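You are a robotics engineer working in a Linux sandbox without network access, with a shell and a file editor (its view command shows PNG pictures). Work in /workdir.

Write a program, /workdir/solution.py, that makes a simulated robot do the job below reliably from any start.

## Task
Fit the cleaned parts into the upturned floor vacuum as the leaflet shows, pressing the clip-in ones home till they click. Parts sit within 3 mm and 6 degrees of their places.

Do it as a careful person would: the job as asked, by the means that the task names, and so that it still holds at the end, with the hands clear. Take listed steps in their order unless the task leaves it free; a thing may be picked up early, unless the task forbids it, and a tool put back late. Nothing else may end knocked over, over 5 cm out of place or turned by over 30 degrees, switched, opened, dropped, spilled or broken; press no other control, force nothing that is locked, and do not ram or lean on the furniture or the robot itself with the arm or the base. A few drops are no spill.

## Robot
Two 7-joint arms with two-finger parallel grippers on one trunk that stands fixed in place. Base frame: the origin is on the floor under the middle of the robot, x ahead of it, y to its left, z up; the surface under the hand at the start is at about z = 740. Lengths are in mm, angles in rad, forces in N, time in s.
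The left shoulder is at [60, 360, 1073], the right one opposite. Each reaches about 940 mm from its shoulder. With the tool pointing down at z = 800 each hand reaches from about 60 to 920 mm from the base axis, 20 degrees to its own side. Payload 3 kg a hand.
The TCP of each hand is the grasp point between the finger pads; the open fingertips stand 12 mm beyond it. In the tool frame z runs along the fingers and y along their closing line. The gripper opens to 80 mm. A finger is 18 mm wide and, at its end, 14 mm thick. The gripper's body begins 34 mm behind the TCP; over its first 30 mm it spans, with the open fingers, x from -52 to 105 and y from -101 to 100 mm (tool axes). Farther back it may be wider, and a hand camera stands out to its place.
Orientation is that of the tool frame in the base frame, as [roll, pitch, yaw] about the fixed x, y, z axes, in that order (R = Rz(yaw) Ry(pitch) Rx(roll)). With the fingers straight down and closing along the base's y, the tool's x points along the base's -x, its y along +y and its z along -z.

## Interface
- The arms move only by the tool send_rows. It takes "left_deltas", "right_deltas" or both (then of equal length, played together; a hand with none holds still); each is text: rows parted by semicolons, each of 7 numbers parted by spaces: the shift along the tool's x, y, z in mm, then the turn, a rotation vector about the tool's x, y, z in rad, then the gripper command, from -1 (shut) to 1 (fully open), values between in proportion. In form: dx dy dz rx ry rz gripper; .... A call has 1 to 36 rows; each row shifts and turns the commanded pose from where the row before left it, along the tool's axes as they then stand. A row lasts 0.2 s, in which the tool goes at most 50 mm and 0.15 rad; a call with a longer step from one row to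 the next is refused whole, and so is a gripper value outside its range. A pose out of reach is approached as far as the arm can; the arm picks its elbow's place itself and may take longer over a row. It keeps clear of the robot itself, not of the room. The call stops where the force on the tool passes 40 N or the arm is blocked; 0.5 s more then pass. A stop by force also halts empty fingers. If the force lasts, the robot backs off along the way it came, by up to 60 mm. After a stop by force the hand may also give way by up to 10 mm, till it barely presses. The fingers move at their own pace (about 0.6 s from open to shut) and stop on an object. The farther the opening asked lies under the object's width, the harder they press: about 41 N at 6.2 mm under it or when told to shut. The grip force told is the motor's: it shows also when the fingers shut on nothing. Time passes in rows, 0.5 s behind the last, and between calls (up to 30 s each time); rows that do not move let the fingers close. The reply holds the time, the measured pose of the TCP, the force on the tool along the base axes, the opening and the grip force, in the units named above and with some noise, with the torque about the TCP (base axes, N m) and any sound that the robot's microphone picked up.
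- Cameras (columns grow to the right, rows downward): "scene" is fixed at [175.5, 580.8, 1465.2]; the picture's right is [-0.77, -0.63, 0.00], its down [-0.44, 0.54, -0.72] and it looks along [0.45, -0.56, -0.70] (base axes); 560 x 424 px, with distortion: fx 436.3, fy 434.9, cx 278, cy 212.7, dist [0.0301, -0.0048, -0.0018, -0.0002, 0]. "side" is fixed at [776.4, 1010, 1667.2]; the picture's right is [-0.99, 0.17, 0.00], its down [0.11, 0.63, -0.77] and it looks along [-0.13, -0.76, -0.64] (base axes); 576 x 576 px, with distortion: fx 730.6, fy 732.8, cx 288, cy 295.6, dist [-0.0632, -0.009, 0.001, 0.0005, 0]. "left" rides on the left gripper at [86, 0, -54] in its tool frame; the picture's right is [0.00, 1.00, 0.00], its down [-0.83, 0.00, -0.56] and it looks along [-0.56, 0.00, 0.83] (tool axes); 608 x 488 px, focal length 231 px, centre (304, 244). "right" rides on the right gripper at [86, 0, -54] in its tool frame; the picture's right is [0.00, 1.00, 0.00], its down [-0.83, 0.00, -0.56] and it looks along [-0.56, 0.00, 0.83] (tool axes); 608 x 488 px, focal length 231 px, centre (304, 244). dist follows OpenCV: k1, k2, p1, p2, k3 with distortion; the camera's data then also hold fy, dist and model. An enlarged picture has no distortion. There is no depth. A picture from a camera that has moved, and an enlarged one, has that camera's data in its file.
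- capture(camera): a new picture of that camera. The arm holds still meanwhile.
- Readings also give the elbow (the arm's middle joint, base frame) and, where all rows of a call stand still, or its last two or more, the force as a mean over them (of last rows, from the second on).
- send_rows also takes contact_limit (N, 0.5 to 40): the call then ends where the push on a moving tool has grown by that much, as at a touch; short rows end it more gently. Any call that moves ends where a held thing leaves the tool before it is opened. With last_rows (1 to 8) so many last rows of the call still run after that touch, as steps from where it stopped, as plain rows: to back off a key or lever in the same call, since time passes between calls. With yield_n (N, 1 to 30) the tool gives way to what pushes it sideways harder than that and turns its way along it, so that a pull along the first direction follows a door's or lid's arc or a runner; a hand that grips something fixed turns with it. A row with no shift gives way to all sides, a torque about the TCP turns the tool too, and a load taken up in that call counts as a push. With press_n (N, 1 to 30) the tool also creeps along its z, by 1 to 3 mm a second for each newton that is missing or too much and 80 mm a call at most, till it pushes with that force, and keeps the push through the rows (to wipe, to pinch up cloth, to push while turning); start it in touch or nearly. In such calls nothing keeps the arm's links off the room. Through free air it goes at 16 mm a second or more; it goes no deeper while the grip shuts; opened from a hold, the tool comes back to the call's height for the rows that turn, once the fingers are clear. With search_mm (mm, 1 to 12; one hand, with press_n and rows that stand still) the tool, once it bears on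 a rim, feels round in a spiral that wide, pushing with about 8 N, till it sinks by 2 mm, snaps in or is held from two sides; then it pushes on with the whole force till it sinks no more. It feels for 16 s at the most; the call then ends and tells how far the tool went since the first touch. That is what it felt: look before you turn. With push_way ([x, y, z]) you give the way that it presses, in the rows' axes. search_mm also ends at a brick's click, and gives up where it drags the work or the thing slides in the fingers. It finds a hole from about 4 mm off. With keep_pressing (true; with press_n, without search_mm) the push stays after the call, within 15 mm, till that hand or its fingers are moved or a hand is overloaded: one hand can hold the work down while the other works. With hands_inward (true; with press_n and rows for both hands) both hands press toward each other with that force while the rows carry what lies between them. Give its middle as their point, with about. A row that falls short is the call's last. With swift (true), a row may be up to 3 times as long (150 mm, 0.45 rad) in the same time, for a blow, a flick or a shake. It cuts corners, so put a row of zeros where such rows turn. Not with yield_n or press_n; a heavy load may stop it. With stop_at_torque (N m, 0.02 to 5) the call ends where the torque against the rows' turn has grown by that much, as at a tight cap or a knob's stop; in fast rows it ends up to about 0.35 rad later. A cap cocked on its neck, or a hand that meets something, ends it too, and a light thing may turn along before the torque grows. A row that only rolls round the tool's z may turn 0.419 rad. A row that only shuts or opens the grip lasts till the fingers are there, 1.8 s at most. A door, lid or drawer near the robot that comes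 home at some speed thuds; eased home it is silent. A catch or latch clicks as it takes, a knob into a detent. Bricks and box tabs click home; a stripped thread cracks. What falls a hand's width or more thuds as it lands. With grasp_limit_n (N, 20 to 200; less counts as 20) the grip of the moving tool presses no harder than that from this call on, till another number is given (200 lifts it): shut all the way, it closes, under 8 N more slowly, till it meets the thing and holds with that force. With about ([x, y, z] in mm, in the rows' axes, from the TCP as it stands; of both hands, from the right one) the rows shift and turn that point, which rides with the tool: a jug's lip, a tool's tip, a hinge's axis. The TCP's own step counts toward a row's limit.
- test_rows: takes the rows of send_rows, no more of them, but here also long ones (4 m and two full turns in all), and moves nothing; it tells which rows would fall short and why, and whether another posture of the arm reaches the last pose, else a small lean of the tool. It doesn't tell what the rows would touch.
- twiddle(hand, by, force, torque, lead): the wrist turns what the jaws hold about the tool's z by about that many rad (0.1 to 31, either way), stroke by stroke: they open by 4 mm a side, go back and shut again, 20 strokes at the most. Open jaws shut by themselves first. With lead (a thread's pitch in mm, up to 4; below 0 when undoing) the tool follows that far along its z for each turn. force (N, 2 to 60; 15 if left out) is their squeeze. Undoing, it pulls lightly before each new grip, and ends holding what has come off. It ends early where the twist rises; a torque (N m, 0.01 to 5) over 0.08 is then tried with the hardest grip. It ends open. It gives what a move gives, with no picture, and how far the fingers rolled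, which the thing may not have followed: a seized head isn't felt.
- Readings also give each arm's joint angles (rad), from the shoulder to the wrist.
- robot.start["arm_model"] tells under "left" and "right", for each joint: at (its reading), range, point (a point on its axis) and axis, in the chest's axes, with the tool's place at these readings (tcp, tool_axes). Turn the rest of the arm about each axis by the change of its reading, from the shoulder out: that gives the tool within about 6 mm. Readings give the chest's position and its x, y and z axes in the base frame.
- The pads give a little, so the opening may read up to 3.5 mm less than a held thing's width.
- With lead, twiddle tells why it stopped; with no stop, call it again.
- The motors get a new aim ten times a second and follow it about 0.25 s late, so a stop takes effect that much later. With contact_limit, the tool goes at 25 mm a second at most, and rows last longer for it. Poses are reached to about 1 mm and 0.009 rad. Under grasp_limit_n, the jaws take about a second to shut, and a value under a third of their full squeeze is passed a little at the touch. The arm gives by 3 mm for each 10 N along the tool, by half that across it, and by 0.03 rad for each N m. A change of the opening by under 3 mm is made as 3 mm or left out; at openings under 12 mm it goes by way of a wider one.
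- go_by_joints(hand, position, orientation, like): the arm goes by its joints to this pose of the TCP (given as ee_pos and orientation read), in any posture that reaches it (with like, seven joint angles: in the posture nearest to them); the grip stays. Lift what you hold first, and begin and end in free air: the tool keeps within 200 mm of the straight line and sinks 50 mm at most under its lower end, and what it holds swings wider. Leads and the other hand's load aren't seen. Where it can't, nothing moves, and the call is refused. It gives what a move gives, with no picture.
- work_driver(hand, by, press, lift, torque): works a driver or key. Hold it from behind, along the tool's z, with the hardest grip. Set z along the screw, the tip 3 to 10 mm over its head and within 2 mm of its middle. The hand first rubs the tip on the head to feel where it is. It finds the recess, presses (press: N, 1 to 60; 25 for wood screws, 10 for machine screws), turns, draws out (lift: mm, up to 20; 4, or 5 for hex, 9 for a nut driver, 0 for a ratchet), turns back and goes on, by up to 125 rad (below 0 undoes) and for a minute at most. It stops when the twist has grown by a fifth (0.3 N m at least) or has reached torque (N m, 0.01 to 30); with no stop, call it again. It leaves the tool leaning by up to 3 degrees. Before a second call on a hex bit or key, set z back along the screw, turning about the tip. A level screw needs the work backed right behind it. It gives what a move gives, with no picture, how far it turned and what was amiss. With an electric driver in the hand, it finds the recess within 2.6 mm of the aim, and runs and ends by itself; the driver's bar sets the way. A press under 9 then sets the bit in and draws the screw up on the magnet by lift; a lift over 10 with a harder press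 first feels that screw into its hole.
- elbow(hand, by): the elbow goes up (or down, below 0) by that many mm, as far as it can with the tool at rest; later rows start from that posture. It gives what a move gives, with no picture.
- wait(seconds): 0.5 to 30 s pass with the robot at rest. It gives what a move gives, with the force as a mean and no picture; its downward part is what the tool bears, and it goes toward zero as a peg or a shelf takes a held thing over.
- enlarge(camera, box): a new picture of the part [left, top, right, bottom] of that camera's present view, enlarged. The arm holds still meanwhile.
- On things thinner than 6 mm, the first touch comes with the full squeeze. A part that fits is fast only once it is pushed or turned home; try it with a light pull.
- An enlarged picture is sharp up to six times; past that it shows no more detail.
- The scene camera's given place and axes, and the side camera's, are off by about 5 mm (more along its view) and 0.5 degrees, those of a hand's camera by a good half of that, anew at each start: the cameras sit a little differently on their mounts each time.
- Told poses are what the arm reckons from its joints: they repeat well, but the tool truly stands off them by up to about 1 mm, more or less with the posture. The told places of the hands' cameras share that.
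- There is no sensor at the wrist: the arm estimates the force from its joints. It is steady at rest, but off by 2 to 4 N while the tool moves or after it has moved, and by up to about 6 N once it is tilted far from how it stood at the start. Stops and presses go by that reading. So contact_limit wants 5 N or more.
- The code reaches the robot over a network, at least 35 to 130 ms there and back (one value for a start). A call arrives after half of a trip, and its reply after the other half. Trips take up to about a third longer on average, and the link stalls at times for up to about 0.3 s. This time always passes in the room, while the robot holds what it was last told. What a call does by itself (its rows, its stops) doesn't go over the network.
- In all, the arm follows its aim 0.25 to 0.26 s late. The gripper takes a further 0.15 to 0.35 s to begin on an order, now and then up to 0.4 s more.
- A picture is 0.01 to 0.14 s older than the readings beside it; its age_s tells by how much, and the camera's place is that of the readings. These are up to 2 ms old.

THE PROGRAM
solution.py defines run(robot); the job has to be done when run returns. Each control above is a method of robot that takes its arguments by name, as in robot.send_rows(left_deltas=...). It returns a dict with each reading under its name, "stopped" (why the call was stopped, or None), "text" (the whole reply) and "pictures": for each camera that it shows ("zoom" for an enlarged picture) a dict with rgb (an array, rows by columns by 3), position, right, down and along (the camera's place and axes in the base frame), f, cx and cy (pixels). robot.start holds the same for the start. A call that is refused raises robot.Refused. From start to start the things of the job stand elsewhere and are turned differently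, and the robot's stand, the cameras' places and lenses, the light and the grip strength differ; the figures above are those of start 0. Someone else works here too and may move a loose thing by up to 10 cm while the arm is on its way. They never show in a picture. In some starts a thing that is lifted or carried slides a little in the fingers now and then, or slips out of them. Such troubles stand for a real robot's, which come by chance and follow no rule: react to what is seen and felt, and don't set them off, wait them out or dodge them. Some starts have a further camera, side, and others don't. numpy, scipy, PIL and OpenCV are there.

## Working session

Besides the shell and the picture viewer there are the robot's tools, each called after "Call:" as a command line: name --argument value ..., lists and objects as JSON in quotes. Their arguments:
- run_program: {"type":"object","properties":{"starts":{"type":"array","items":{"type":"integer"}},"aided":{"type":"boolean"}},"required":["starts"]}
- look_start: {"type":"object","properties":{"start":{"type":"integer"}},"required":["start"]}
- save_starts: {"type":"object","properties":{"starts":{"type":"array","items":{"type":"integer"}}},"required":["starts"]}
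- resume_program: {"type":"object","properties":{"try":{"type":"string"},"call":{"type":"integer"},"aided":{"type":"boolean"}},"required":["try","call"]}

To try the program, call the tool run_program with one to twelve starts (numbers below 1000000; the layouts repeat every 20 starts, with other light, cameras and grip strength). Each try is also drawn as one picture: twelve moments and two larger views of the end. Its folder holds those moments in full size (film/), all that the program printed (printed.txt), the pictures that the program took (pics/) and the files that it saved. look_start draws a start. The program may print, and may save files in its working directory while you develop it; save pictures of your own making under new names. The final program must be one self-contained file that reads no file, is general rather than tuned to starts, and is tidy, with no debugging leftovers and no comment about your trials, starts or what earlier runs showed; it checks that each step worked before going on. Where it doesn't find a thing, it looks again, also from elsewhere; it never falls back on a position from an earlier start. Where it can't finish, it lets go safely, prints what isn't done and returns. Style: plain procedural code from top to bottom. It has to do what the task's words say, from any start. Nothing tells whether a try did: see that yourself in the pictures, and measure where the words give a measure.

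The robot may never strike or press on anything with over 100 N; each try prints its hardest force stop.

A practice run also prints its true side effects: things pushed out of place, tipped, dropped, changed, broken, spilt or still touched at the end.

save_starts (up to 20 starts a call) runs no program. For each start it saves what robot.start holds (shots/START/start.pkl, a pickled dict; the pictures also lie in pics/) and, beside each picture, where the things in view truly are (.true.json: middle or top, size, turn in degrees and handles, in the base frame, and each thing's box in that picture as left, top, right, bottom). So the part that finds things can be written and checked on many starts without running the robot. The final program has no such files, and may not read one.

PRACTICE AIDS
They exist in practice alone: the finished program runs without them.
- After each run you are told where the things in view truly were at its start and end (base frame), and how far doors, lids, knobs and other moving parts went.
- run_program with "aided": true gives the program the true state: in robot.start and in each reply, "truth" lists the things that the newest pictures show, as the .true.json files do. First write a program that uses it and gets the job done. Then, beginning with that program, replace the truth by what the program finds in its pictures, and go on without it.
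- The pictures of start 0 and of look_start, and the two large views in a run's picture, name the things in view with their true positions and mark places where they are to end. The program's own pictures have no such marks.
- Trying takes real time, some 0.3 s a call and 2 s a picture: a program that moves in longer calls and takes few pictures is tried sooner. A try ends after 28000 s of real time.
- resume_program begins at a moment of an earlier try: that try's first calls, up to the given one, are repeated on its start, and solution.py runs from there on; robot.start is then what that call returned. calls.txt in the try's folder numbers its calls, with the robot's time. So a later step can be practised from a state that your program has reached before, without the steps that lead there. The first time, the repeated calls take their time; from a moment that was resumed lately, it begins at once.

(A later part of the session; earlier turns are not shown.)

Call:
run_program --starts '[0]' --aided true

```text
start 0: the program ran to its end; ended at 4 s after 4 calls; force stops 0; side effects: none; picture: runs/003_start0/film.png
truly, at the start (base frame, mm): floor vacuum chassis middle [650.0, -17.0, 773.0], turned -88.0 degrees; bristle roller middle [520.0, 329.0, 754.0], turned -116.0 degrees; rubber roller middle [448.0, -6.0, 754.0], turned -97.0 degrees; battery pack middle [667.0, -227.0, 750.0], turned -119.0 degrees; dust cup middle [553.0, -234.0, 762.0], turned 68.0 degrees; pleated filter middle [499.0, -426.0, 757.0], turned 80.0 degrees; brush guard middle [680.0, 235.0, 746.0], turned -80.0 degrees; wheel unit middle [511.0, 195.0, 755.0], turned -24.0 degrees; wheel unit middle [795.0, 328.0, 755.0], turned -30.0 degrees; battery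 cover middle [687.0, -348.0, 747.0], turned -75.0 degrees; ball caster middle [462.0, -351.0, 752.0], turned -58.0 degrees; corner brush middle [770.0, -225.0, 748.0], turned -66.0 degrees; corner brush middle [834.0, -359.0, 748.0], turned -94.0 degrees; dust cup lid middle [459.0, -182.0, 746.0], turned -94.0 degrees; caster stand middle [599.0, -355.0, 749.0], turned -90.0 degrees; trigger head middle [577.0, -495.0, 772.0], turned 0.0 degrees
truly, at the end (base frame, mm): floor vacuum chassis middle [650.0, -17.0, 773.0], turned -88.0 degrees; bristle roller middle [520.0, 329.0, 754.0], turned -116.0 degrees; rubber roller middle [448.0, -6.0, 754.0], turned -97.0 degrees; battery pack middle [667.0, -227.0, 750.0], turned -119.0 degrees; dust cup middle [553.0, -234.0, 762.0], turned 68.0 degrees; pleated filter middle [499.0, -426.0, 757.0], turned 80.0 degrees; brush guard middle [680.0, 235.0, 746.0], turned -80.0 degrees; wheel unit middle [511.0, 195.0, 755.0], turned -24.0 degrees; wheel unit middle [795.0, 328.0, 755.0], turned -30.0 degrees; battery cover middle [687.0, -348.0, 747.0], turned -75.0 degrees; ball caster middle [462.0, -351.0, 752.0], turned -58.0 degrees; corner brush middle [770.0, -225.0, 748.0], turned -66.0 degrees; corner brush middle [834.0, -359.0, 748.0], turned -94.0 degrees; dust cup lid middle [459.0, -182.0, 746.0], turned -94.0 degrees; trigger head middle [577.0, -495.0, 772.0], turned 0.0 degrees; green label bottle middle [594.0, -580.0, 800.0], turned -90.0 degrees
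op_z': [740.0, 754.0]}, {'name': 'ball caster', 'centre': [462.0, -351.0, 752.0], 'size': [24.0, 24.0, 35.0], 'yaw': -58.0, 'tilt': 90, 'foot_top_z': [740.0, 764.0]}, {'name': 'corner brush', 'centre': [770.0, -225.0, 748.0], 'size': [63.0, 73.0, 16.0], 'yaw': -66.0, 'tilt': 0, 'foot_top_z': [740.0, 756.0]}, {'name': 'corner brush', 'centre': [834.0, -359.0, 748.0], 'size': [63.0, 73.0, 16.0], 'yaw': -94.0, 'tilt': 0, 'foot_top_z': [740.0, 756.0]}, {'name': 'dust cup lid', 'centre': [459.0, -182.0, 746.0], 'size': [118.0, 50.0, 13.0], 'yaw': -94.0, 'tilt': 0, 'foot_top_z': [740.0, 753.0]}, {'name': 'caster stand', 'centre': [599.0, -355.0, 749.0], 'size': [40.0, 40.0, 18.0], 'yaw': -90.0, 'tilt': 0, 'foot_top_z': [740.0, 758.0]}, {'name': 'trigger head', 'centre': [577.0, -495.0, 772.0], 'size': [58.0, 32.0, 65.0], 'yaw': 0.0, 'tilt': 0, 'foot_top_z': [740.0, 805.0]}]
time_s: 3.2
left_ee_pos: [699.6, -19.5, 1100.4]
left_orientation: [3.14, 0.299, -3.14]
left_ft_force: [-0.6, 3.4, 0.5]
left_ft_torque: [-0.24, 0.13, -0.07]
left_finger_gap: 80.1
left_grasp_force: 0.0
left_joint angles: [0.471, 0.473, 0.126, 1.41, -0.258, 1.023, 0.688]
left_elbow: [249.1, 251.9, 1317.0]
right_ee_pos: [499.4, -450.0, 1100.1]
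right_orientation: [3.141, 0.002, 3.142]
right_ft_force: [0.4, -0.5, -0.6]
right_ft_torque: [0.04, 0.09, 0.03]
right_finger_gap: 80.1
right_grasp_force: 0.2
right_joint angles: [-0.066, -0.323, -0.126, 2.339, -0.044, 1.122, -0.166]
right_elbow: [37.1, -369.1, 1399.0]
left joints allow a turn about the tool's z of: [4.538, -1.396]
chest position: [-0.1, -0.1, 1073.0]
chest axes: [[1.0, -0.0001, 0.0001], [0.0001, 1.0, -0.0001], [-0.0001, 0.0001, 1.0]] dict_keys(['stopped', 'text', 'time_s', 'left_ee_pos', 'left_orientation', 'left_ft_force', 'left_ft_torque', 'left_finger_gap', 'left_grasp_force', 'left_joint angles', 'left_elbow', 'right_ee_pos', 'right_orientation', 'right_ft_force', 'right_ft_torque', 'right_finger_gap', 'right_grasp_force', 'right_joint angles', 'right_elbow', "left joints allow a turn about the tool's z of", 'chest position', 'chest axes', 'truth', 'pictures']) dict_keys([])
taken dict_keys(['stopped', 'text', 'taken', 'truth', 'pictures'])
2.03 times; it has an f, cx and cy of its own {'position': array([ 602.2,  -19.6, 1126.4]), 'right': array([-1.9e-03,  1.0e+00,  4.0e-04]), 'down': array([0.6236, 0.0009, 0.7818]), 'along': array([ 0.7818,  0.0017, -0.6236]), 'f': 468.0, 'cx': 312.1, 'cy': 292.6, 'age_s': 0.112, 'rgb': (488, 608, 3)}
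```

```bash
cd /workdir; ls -R runs/003_start0; cat runs/003_start0/calls.txt
```

```text
runs/003_start0:
calls.txt
film
film.png
pics
printed.txt
solution.py

runs/003_start0/film:
00_0s.png
01_0s.png
02_0s.png
03_0s.png
04_0s.png
05_0s.png
06_4s.png
07_4s.png
08_4s.png
09_4s.png
10_4s.png
11_4s.png

runs/003_start0/pics:
000_left.json
000_left.png
000_right.json
000_right.png
000_scene.json
000_scene.png
000_side.json
000_side.png
003_left.json
003_left.png
004_zoom.json
004_zoom.png
1 1.6 s send_rows
2 3.2 s send_rows
3 3.3 s capture
4 3.5 s enlarge
```

View /workdir/runs/003_start0/film.png

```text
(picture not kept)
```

View /workdir/runs/003_start0/pics/003_left.png

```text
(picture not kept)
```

View /workdir/runs/003_start0/pics/004_zoom.png

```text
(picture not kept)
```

```bash
cd /workdir; cat > solution.py <<'E'
import numpy as np, cv2, pickle
from scipy.spatial.transform import Rotation as Rot

def pose(r, h):
    return np.array(r[h+'_ee_pos']), Rot.from_euler('xyz', r[h+'_orientation']).as_matrix()

def goto(robot, r, h, p, R, g=1):
    p0, R0 = pose(r, h)
    rv = Rot.from_matrix(R0.T @ R).as_rotvec()
    n = int(max(np.linalg.norm(p-p0)/45, np.linalg.norm(rv)/0.14))+1
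    rows=[]
    for i in range(n):
        Ri = R0 @ Rot.from_rotvec(rv*i/n).as_matrix()
        d = Ri.T @ (p-p0)/n
        rows.append(' '.join(f'{v:.4f}' for v in [*d,*(rv/n),g]))
    return robot.send_rows(**{h+'_deltas':';'.join(rows)})

DOWN=np.diag([-1.,1,-1])
def run(robot):
    r = robot.start
    r = goto(robot, r, 'right', np.array([500,-450,1100.]), DOWN)
    R = Rot.from_euler('y', -0.3).as_matrix() @ DOWN
    r = goto(robot, r, 'left', np.array([700,-20,1100.]), R)
    for j,(y0,y1) in enumerate([(262,322),(213,270),(166,220)]):
        for i,(x0,x1) in enumerate([(362,434),(304,372),(246,314),(186,256)]):
            cx=(x0+x1)/2; cy=(y0+y1)/2
            z=robot.enlarge(camera='left', box=[int(cx-38),int(cy-30),int(cx+38),int(cy+30)])
            cv2.imwrite(f'cell{j*4+i+1}.png', z['pictures']['zoom']['rgb'][::-1,::-1,::-1])
E
```

```text
(no output)
```

Call:
run_program --starts '[0]'

```text
start 0: the program ran to its end; ended at 5 s after 14 calls; force stops 0; side effects: none; picture: runs/004_start0/film.png
truly, at the start (base frame, mm): floor vacuum chassis middle [650.0, -17.0, 773.0], turned -88.0 degrees; bristle roller middle [520.0, 329.0, 754.0], turned -116.0 degrees; rubber roller middle [448.0, -6.0, 754.0], turned -97.0 degrees; battery pack middle [667.0, -227.0, 750.0], turned -119.0 degrees; dust cup middle [553.0, -234.0, 762.0], turned 68.0 degrees; pleated filter middle [499.0, -426.0, 757.0], turned 80.0 degrees; brush guard middle [680.0, 235.0, 746.0], turned -80.0 degrees; wheel unit middle [511.0, 195.0, 755.0], turned -24.0 degrees; wheel unit middle [795.0, 328.0, 755.0], turned -30.0 degrees; battery cover middle [687.0, -348.0, 747.0], turned -75.0 degrees; ball caster middle [462.0, -351.0, 752.0],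 turned -58.0 degrees; corner brush middle [770.0, -225.0, 748.0], turned -66.0 degrees; corner brush middle [834.0, -359.0, 748.0], turned -94.0 degrees; dust cup lid middle [459.0, -182.0, 746.0], turned -94.0 degrees; caster stand middle [599.0, -355.0, 749.0], turned -90.0 degrees; trigger head middle [577.0, -495.0, 772.0], turned 0.0 degrees
truly, at the end (base frame, mm): floor vacuum chassis middle [650.0, -17.0, 773.0], turned -88.0 degrees; bristle roller middle [520.0, 329.0, 754.0], turned -116.0 degrees; rubber roller middle [448.0, -6.0, 754.0], turned -97.0 degrees; battery pack middle [667.0, -227.0, 750.0], turned -119.0 degrees; dust cup middle [553.0, -234.0, 762.0], turned 68.0 degrees; pleated filter middle [499.0, -426.0, 757.0], turned 80.0 degrees; brush guard middle [680.0, 235.0, 746.0], turned -80.0 degrees; wheel unit middle [511.0, 195.0, 755.0], turned -24.0 degrees; wheel unit middle [795.0, 328.0, 755.0], turned -30.0 degrees; battery cover middle [687.0, -348.0, 747.0], turned -75.0 degrees; ball caster middle [462.0, -351.0, 752.0], turned -58.0 degrees; corner brush middle [770.0, -225.0, 748.0], turned -66.0 degrees; corner brush middle [834.0, -359.0, 748.0], turned -94.0 degrees; dust cup lid middle [459.0, -182.0, 746.0], turned -94.0 degrees; trigger head middle [577.0, -495.0, 772.0], turned 0.0 degrees; green label bottle middle [594.0, -580.0, 800.0], turned -90.0 degrees
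```

```bash
cd /workdir; ls runs/004_start0; python3 -c "
import cv2,numpy as np
g=[cv2.resize(cv2.imread(f'runs/004_start0/cell{i}.png'),(760,600),interpolation=cv2.INTER_CUBIC) for i in range(1,13)]
for j in range(3):
    cv2.imwrite(f'tmp/l{j}.png',np.vstack([np.hstack(g[4*j:4*j+2]),np.hstack(g[4*j+2:4*j+4])]))
"
```

```text
calls.txt
cell1.png
cell10.png
cell11.png
cell12.png
cell2.png
cell3.png
cell4.png
cell5.png
cell6.png
cell7.png
cell8.png
cell9.png
film
film.png
pics
printed.txt
solution.py
```

View /workdir/tmp/l0.png

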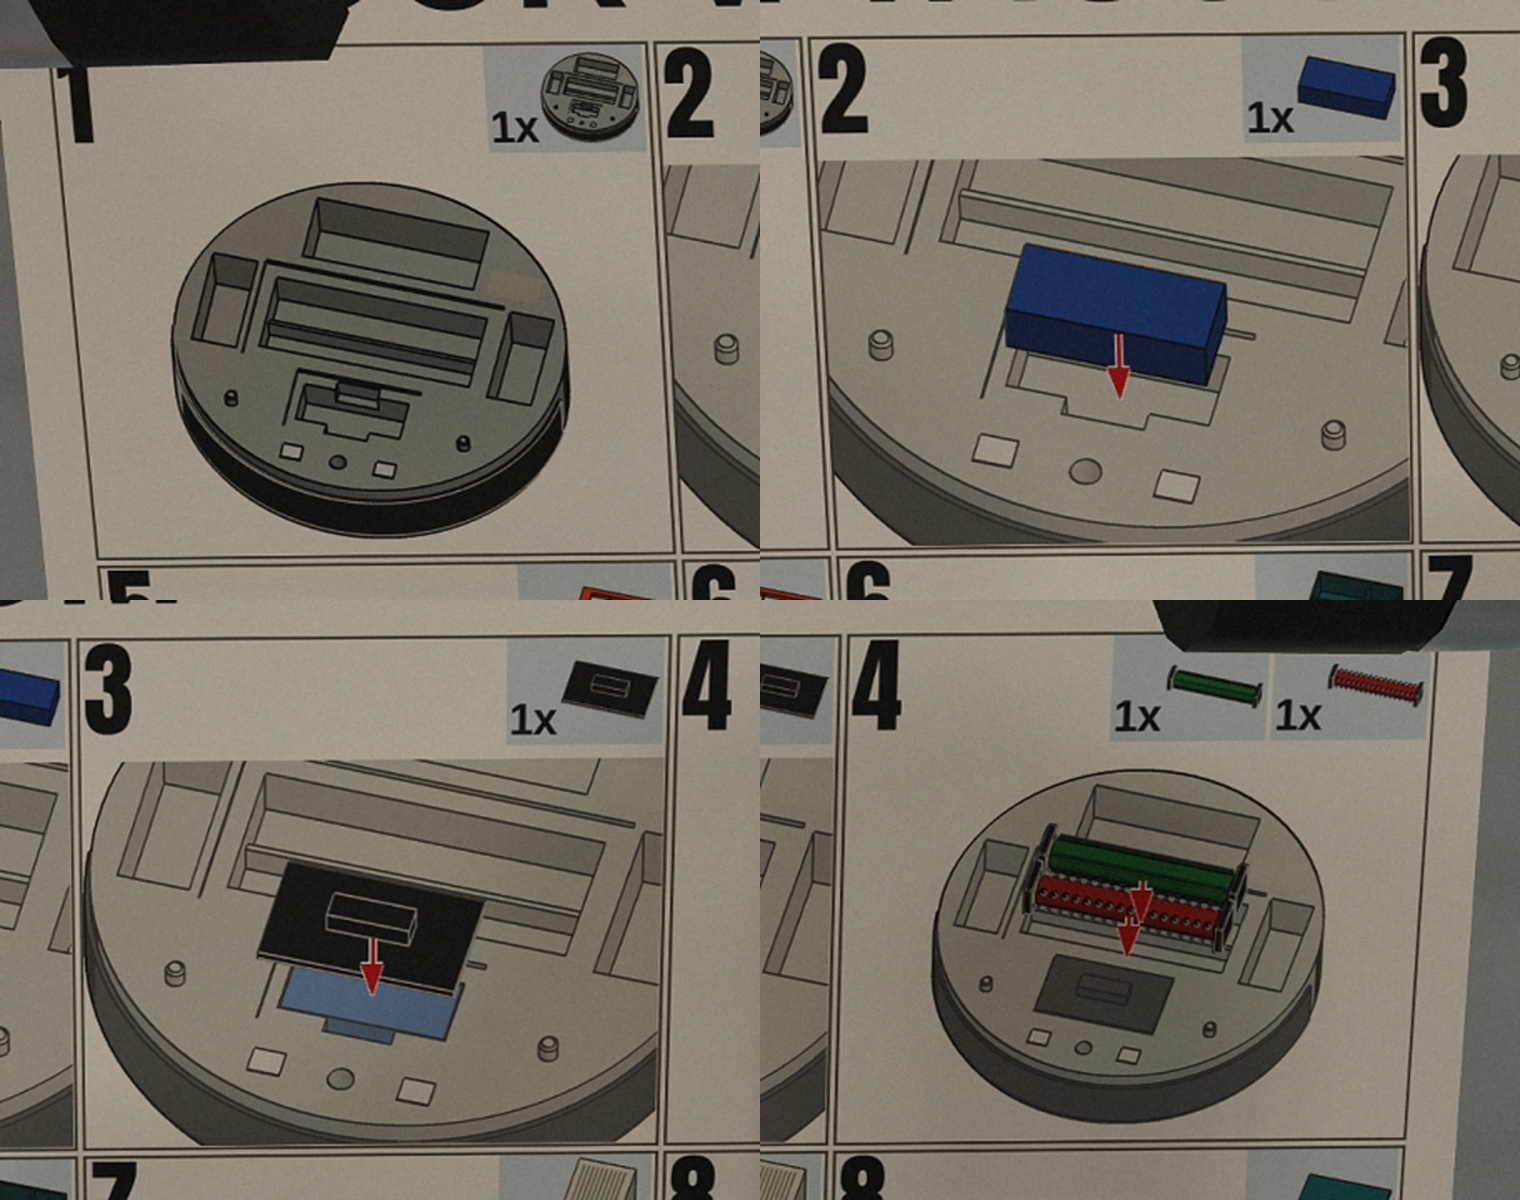

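View /workdir/tmp/l1.png

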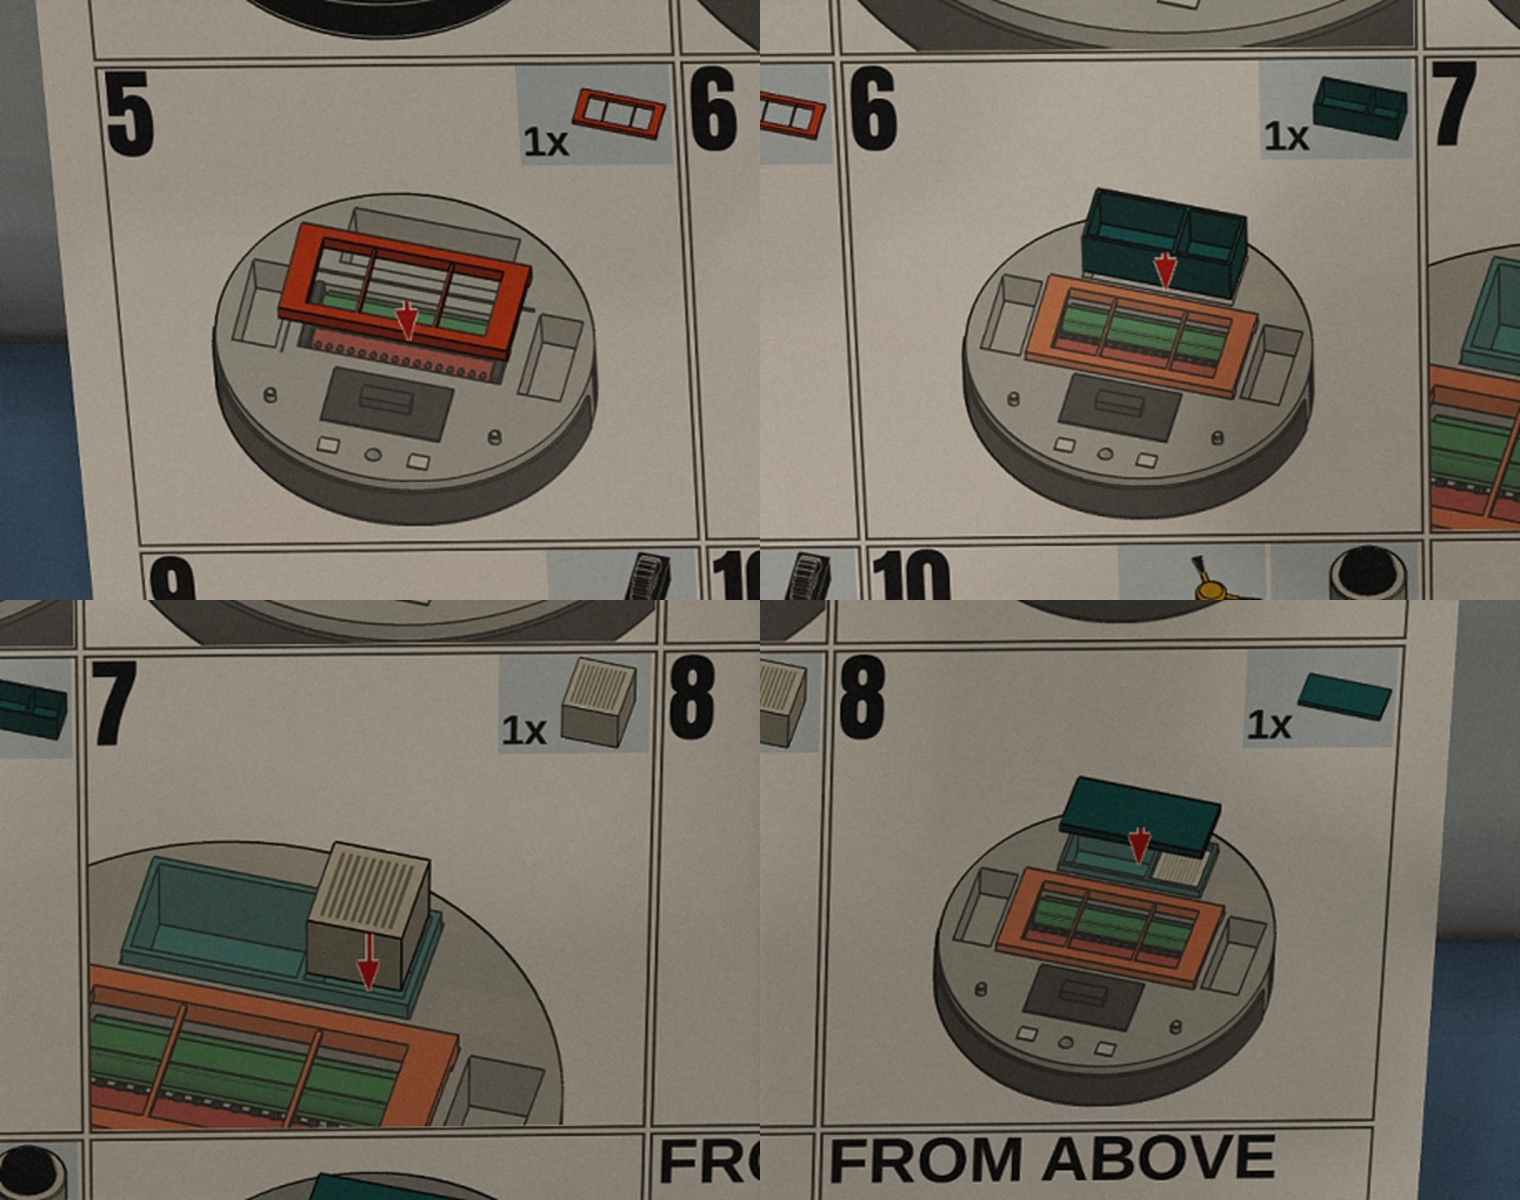

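View /workdir/tmp/l2.png

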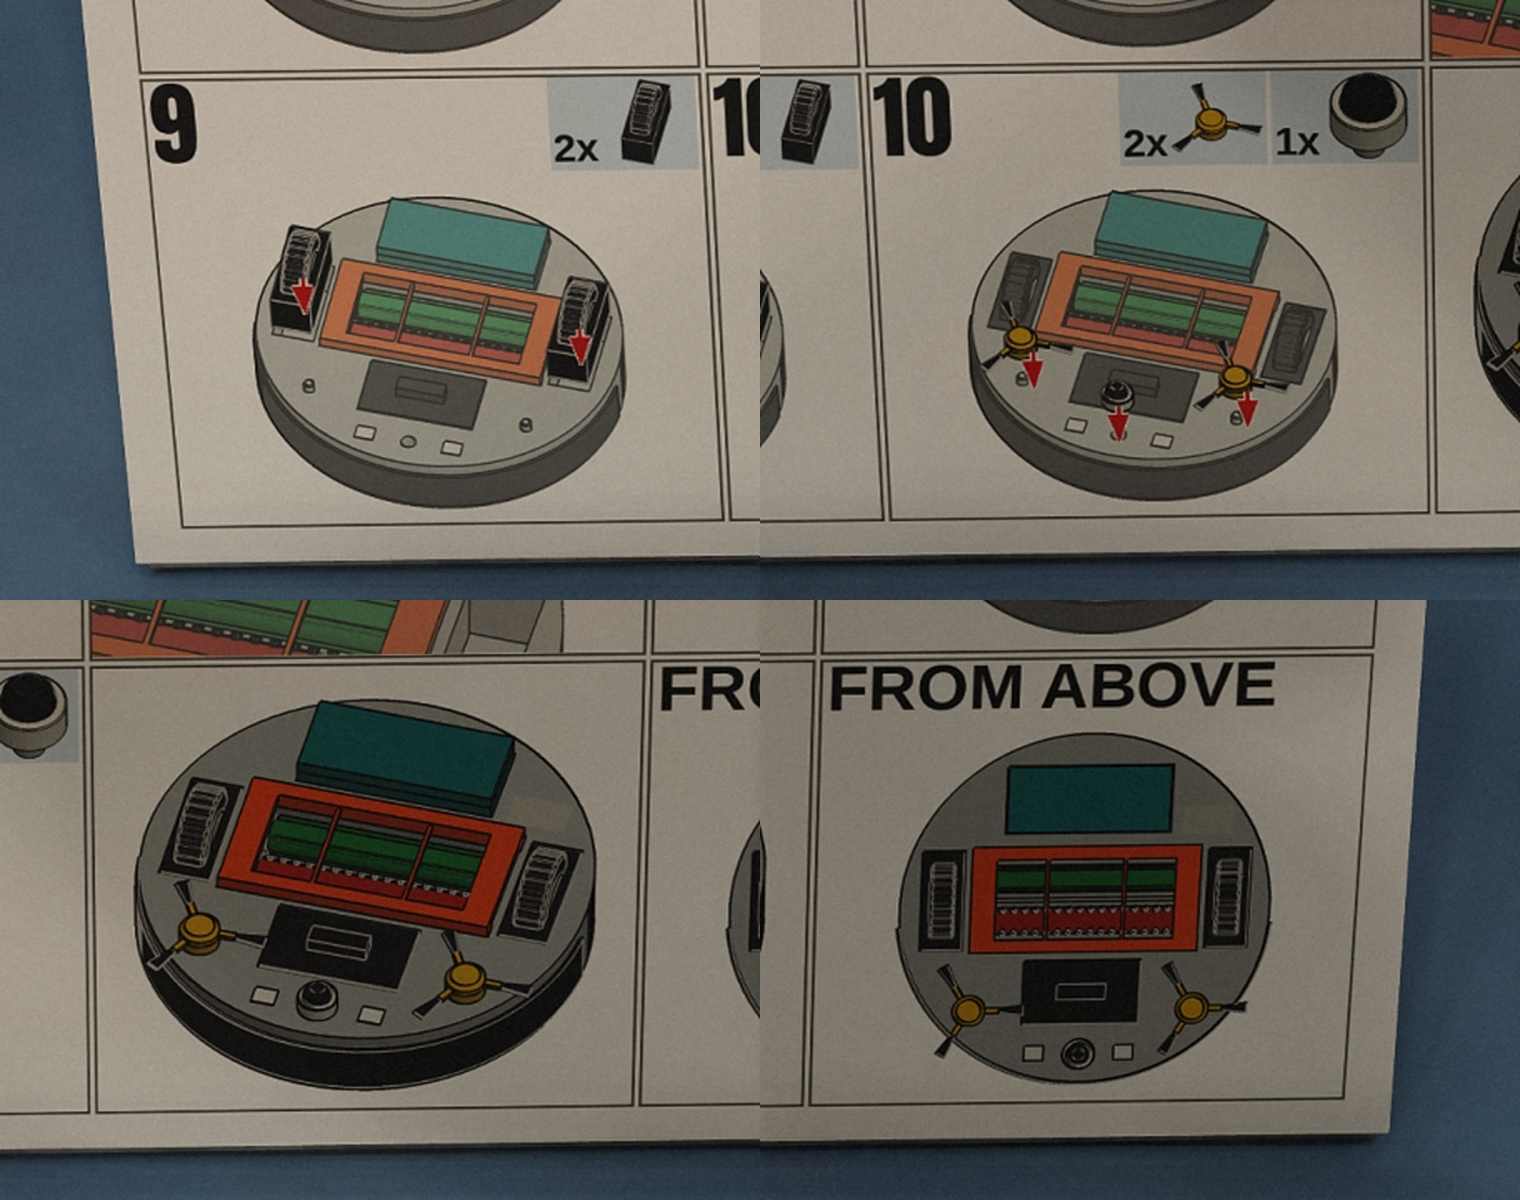

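```bash
cd /workdir; mkdir -p dev; cat > dev/base.py <<'E'
import numpy as np, cv2, pickle, os, time
from scipy.spatial.transform import Rotation as Rot
DOWN=np.diag([-1.,1,-1])
CAM=np.array([86.,0,-54])
def Rz(a): return Rot.from_euler('z',a,degrees=True).as_matrix()
def Ry(a): return Rot.from_euler('y',a,degrees=True).as_matrix()
def Rx(a): return Rot.from_euler('x',a,degrees=True).as_matrix()
S={}
def pose(h):
    r=S['r']
    return np.array(r[h+'_ee_pos']), Rot.from_euler('xyz', r[h+'_orientation']).as_matrix()
def goto(h, p, R, g=1, step=45, **kw):
    p0, R0 = pose(h)
    p=np.array(p,float)
    rv = Rot.from_matrix(R0.T @ R).as_rotvec()
    n = int(max(np.linalg.norm(p-p0)/step, np.linalg.norm(rv)/0.14))+1
    rows=[]
    for i in range(n):
        Ri = R0 @ Rot.from_rotvec(rv*i/n).as_matrix()
        d = Ri.T @ (p-p0)/n
        rows.append(' '.join(f'{v:.4f}' for v in [*d,*(rv/n),g]))
    S['r']=S['robot'].send_rows(**{h+'_deltas':';'.join(rows)},**kw)
    if S['r']['stopped']: print('stopped',S['r']['stopped'])
    return S['r']
def proj(c,P):
    d=np.array(P,float)-c['position']
    z=d@c['along']
    return np.stack([c['cx']+c['f']*(d@c['right'])/z, c['cy']+c['f']*(d@c['down'])/z],-1)
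AL=np.array([-0.5622,0,0.827]);DN=np.array([-0.827,0,-0.5622])
def camof(h):
    p,R=pose(h)
    return dict(position=p+R@CAM,right=R[:,1],down=R@DN,along=R@AL,f=230.9,cx=304,cy=244)
SHOTS={}
def zoom(h,P,rad,name):
    c=camof(h); u=proj(c,P); z=(np.array(P)-c['position'])@c['along']
    hh=max(rad*c['f']/z,41); w=hh*608/488
    u=np.clip(u,[w,hh],[608-w,488-hh])
    r=S['robot'].enlarge(camera=h,box=[int(u[0]-w),int(u[1]-hh),int(u[0]+w),int(u[1]+hh)])
    pic=dict(r['pictures']['zoom']); pic['tool']=pose(h); pic['hand']=h; pic['q']=S['r'][h+'_joint angles']
    SHOTS[name]=pic
    cv2.imwrite(name+'.png',pic['rgb'][:,:,::-1])
    return pic
def view(h,P,dist,yaw,elev):
    # camera looks at P from dist, elev = degrees off vertical
    R=Rz(yaw)@Ry(34.2-elev)@DOWN
    goto(h,np.array(P)-R@AL*dist-R@CAM,R)
    S['r']=S['robot'].wait(seconds=0.5)
def dump(): pickle.dump(SHOTS,open('shots.pkl','wb'))
E
cat > dev/s1.py <<'E'
def run(robot):
    S['robot']=robot; S['r']=robot.start
    print(os.getcwd(), os.path.exists('/workdir/dev/base.py'))
    T=robot.start['truth']
    goto('right',[450,-480,1100],DOWN)
    C=np.array([650,-17,800.])
    view('left',C,330,0,0)
    zoom('left',C,145,'ch_top')
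    for i,(a,b) in enumerate([(-60,-70),(-60,70),(60,-70),(60,70)]): zoom('left',C+[a,b,0],80,f'ch_top{i}')
    for i,(y,e) in enumerate([(0,35),(-60,35),(-100,30)]):
        view('left',C,330,y,e); zoom('left',C,140,f'ch_ob{i}')
    goto('left',[500,200,1050],DOWN)
    for nm,P,rad in [('bristle',[520,329,754],65),('guard',[680,235,746],75),('wheelA',[511,195,755],50),('rubber',[448,-6,754],65)]:
        for i,(y,e) in enumerate([(0,0),(0,45),(-70,45)]):
            view('left',P,240,y,e); zoom('left',P,rad,f'{nm}{i}')
    goto('left',[450,400,1100],DOWN)
    for nm,P,rad in [('battery',[667,-227,750],42),('cup',[553,-234,762],60),('filter',[499,-426,757],42),('cover',[687,-348,747],45),('caster',[462,-351,752],30),('brush',[770,-225,748],42),('lid',[459,-182,746],55),('stand',[599,-355,749],35)]:
        for i,(y,e) in enumerate([(0,0),(0,45),(80,45)]):
            view('right',P,240,y,e); zoom('right',P,rad,f'{nm}{i}')
    dump()
E
cat dev/base.py dev/s1.py > solution.py
```

```text
(no output)
```

Call:
run_program --starts '[0]' --aided true

```text
start 0: the program ran to its end; ended at 159 s after 127 calls; force stops 0; side effects: none; picture: runs/005_start0/film.png
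truly, at the start (base frame, mm): floor vacuum chassis middle [650.0, -17.0, 773.0], turned -88.0 degrees; bristle roller middle [520.0, 329.0, 754.0], turned -116.0 degrees; rubber roller middle [448.0, -6.0, 754.0], turned -97.0 degrees; battery pack middle [667.0, -227.0, 750.0], turned -119.0 degrees; dust cup middle [553.0, -234.0, 762.0], turned 68.0 degrees; pleated filter middle [499.0, -426.0, 757.0], turned 80.0 degrees; brush guard middle [680.0, 235.0, 746.0], turned -80.0 degrees; wheel unit middle [511.0, 195.0, 755.0], turned -24.0 degrees; wheel unit middle [795.0, 328.0, 755.0], turned -30.0 degrees; battery cover middle [687.0, -348.0, 747.0], turned -75.0 degrees; ball caster middle [462.0, -351.0, 752.0], turned -58.0 degrees; corner brush middle [770.0, -225.0, 748.0], turned -66.0 degrees; corner brush middle [834.0, -359.0, 748.0], turned -94.0 degrees; dust cup lid middle [459.0, -182.0, 746.0], turned -94.0 degrees; caster stand middle [599.0, -355.0, 749.0], turned -90.0 degrees; trigger head middle [577.0, -495.0, 772.0], turned 0.0 degrees
truly, at the end (base frame, mm): floor vacuum chassis middle [650.0, -17.0, 773.0], turned -88.0 degrees; bristle roller middle [520.0, 329.0, 754.0], turned -116.0 degrees; rubber roller middle [448.0, -6.0, 754.0], turned -97.0 degrees; battery pack middle [667.0, -227.0, 750.0], turned -119.0 degrees; dust cup middle [553.0, -234.0, 762.0], turned 68.0 degrees; pleated filter middle [499.0, -426.0, 757.0], turned 80.0 degrees; brush guard middle [680.0, 235.0, 746.0], turned -80.0 degrees; wheel unit middle [511.0, 195.0, 755.0], turned -24.0 degrees; wheel unit middle [795.0, 328.0, 755.0], turned -30.0 degrees; battery cover middle [687.0, -348.0, 747.0], turned -75.0 degrees; ball caster middle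 [462.0, -351.0, 752.0], turned -58.0 degrees; corner brush middle [770.0, -225.0, 748.0], turned -66.0 degrees; corner brush middle [834.0, -359.0, 748.0], turned -94.0 degrees; dust cup lid middle [459.0, -182.0, 746.0], turned -94.0 degrees; trigger head middle [577.0, -495.0, 772.0], turned 0.0 degrees; red label bottle middle [679.0, -500.0, 800.0], turned -90.0 degrees
/workdir/runs/005_start0 True
```

```bash
cd /workdir; cat > dev/mont.py <<'E'
import sys,cv2,numpy as np
out,cols,sc=sys.argv[1],int(sys.argv[2]),float(sys.argv[3])
g=[]
for f in sys.argv[4:]:
    im=cv2.imread(f)
    if g and im.shape!=sh: im=cv2.resize(im,(sh[1],sh[0]))
    sh=im.shape
    im=(255*(im/255.)**0.75).astype(np.uint8)
    im=cv2.resize(im,None,fx=sc,fy=sc,interpolation=cv2.INTER_AREA if sc<1 else cv2.INTER_CUBIC)
    cv2.putText(im,f.split('/')[-1][:-4],(4,14),0,0.5,(0,255,255),1)
    g.append(im)
while len(g)%cols: g.append(np.zeros_like(g[0]))
cv2.imwrite(out,np.vstack([np.hstack(g[i:i+cols]) for i in range(0,len(g),cols)]))
E
R=runs/005_start0; python3 dev/mont.py tmp/a.png 2 1.2 $R/ch_top.png $R/ch_ob0.png $R/ch_ob1.png $R/ch_ob2.png;  python3 dev/mont.py tmp/b.png 3 0.9 $R/bristle?.png $R/rubber?.png $R/guard?.png
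```

```text
(no output)
```

View /workdir/tmp/a.png

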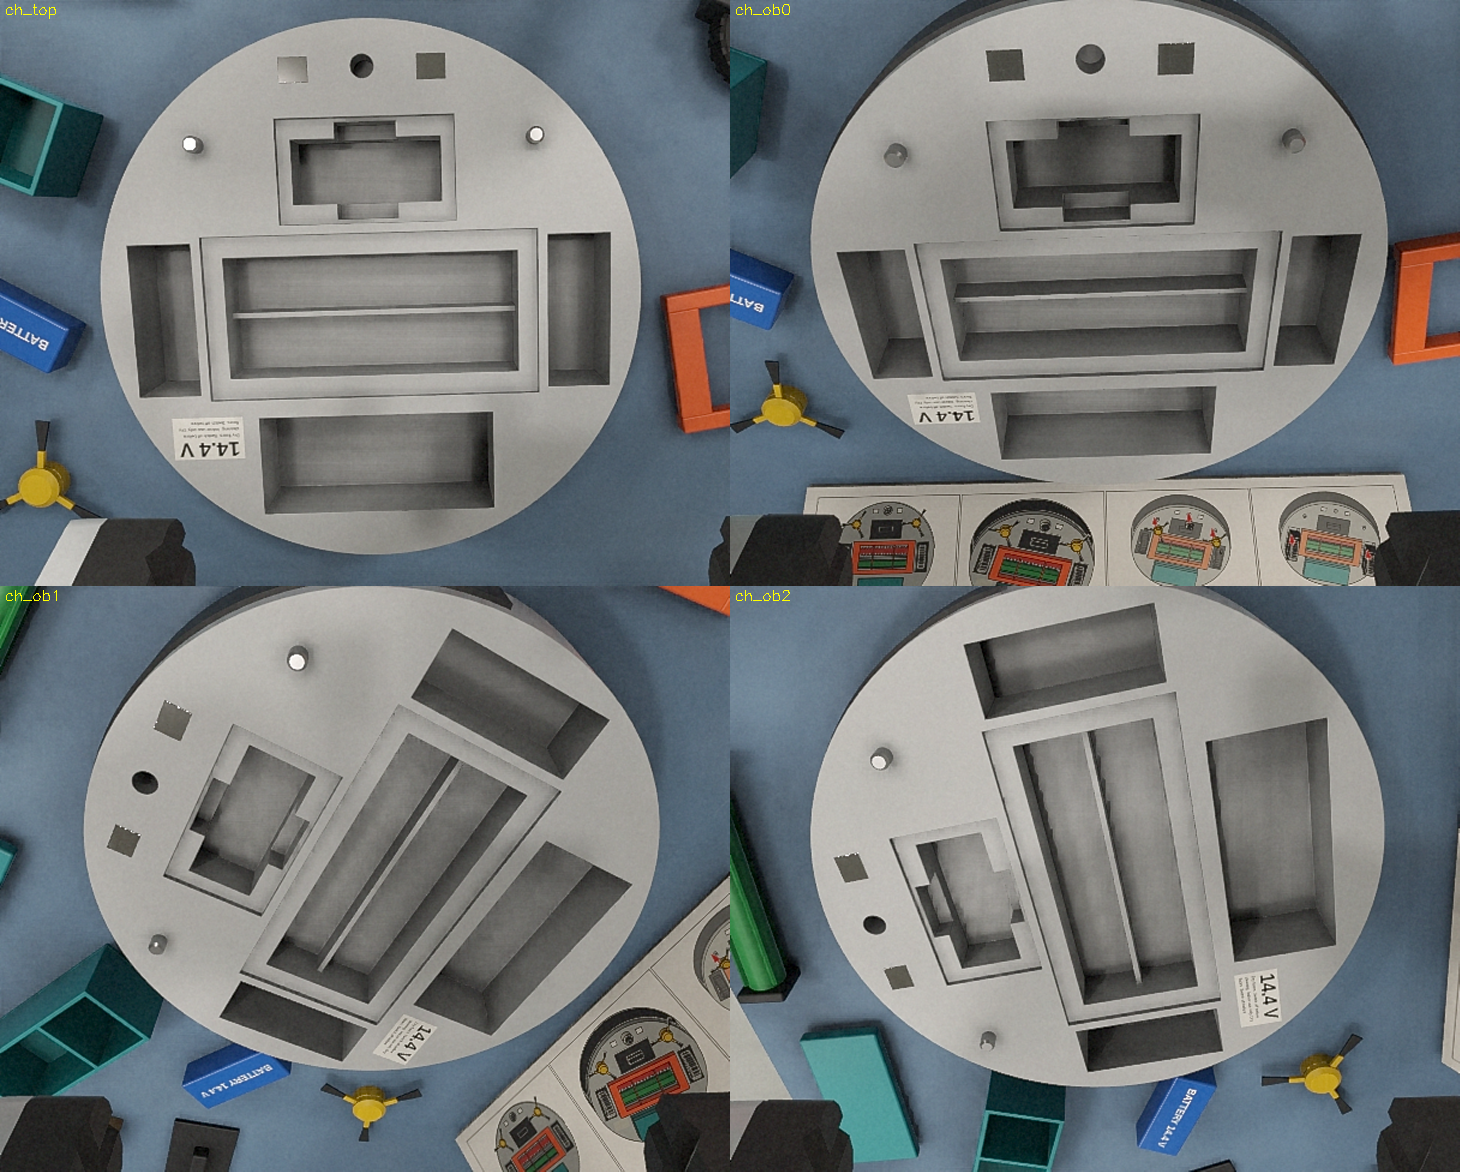

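View /workdir/tmp/b.png

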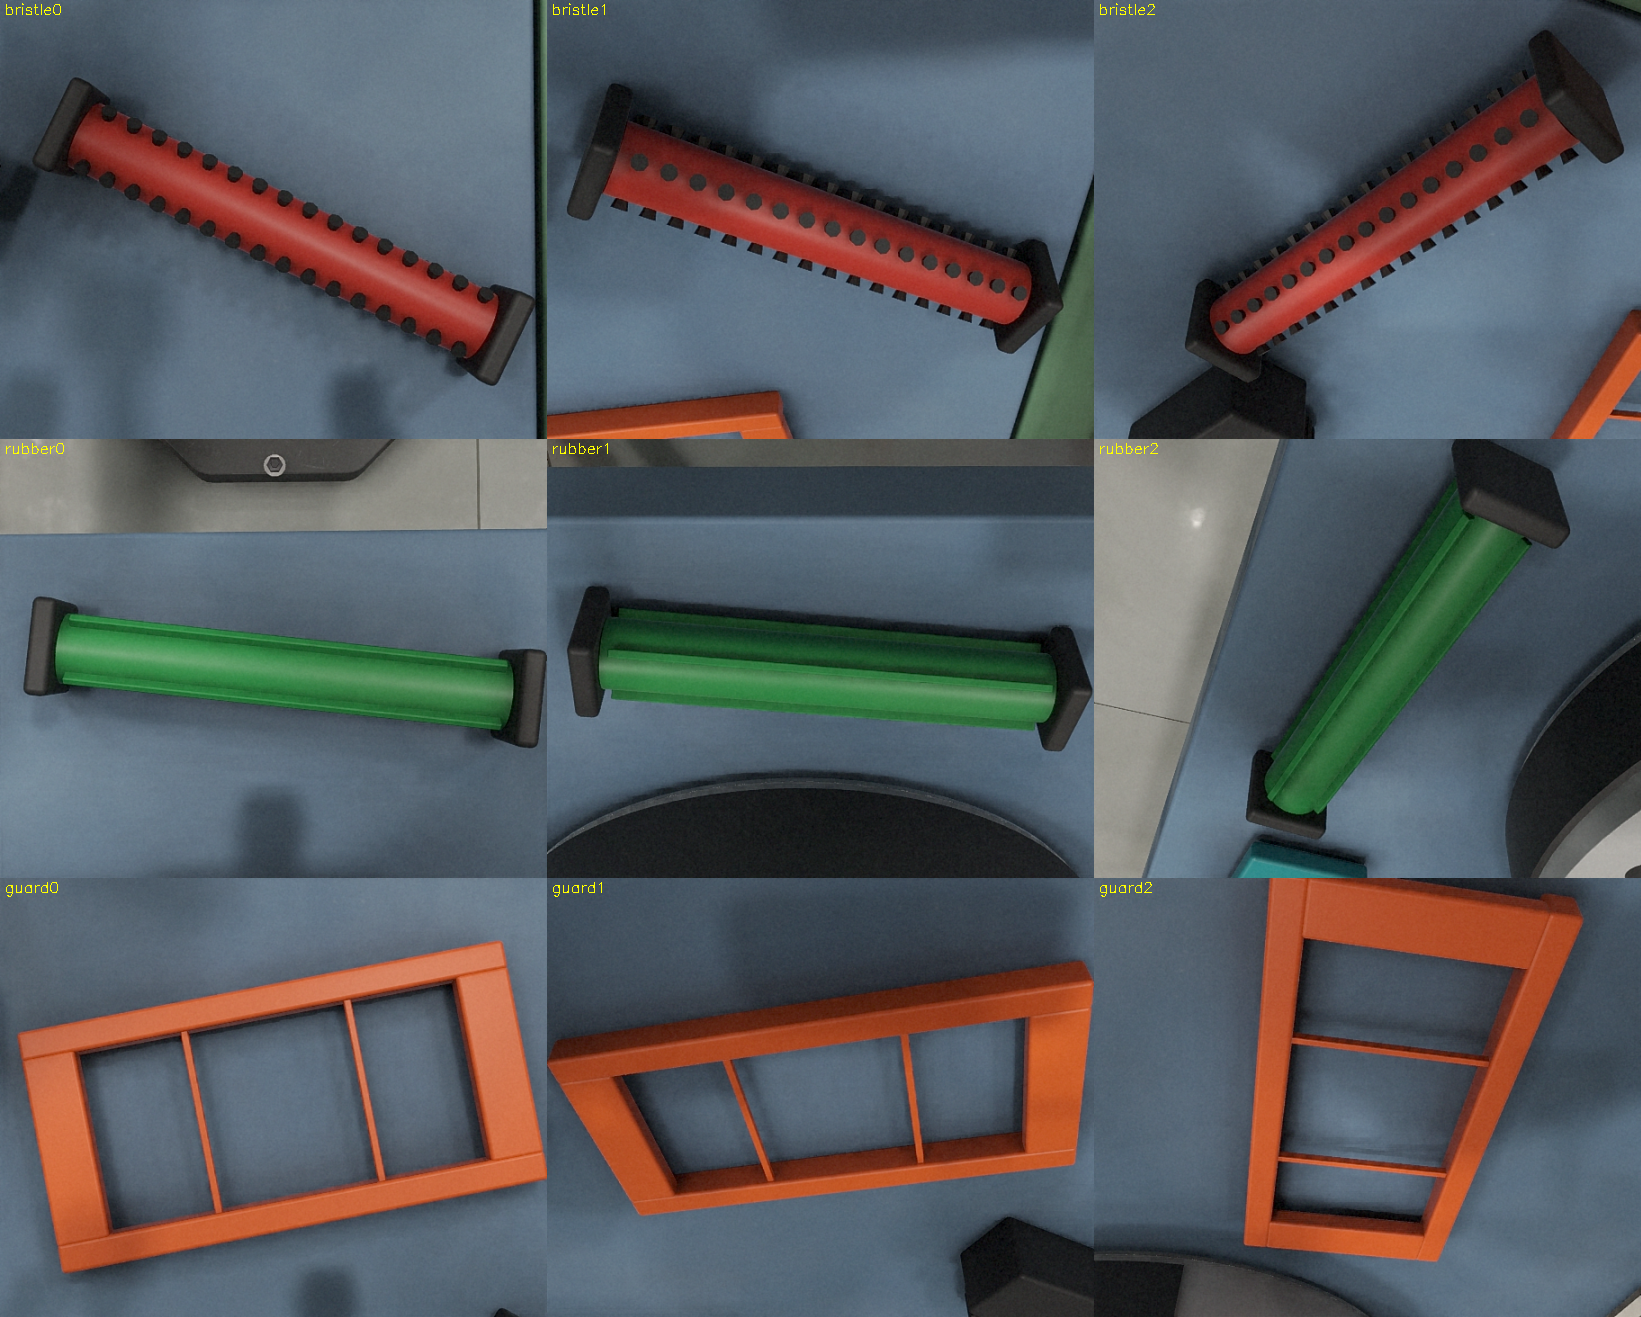

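```bash
cd /workdir; R=runs/005_start0; python3 dev/mont.py tmp/a.png 3 0.8 $R/wheelA?.png $R/battery?.png $R/cup?.png $R/filter?.png;  python3 dev/mont.py tmp/b.png 3 0.8 $R/cover?.png $R/caster?.png $R/brush?.png $R/lid?.png
```

```text
(no output)
```

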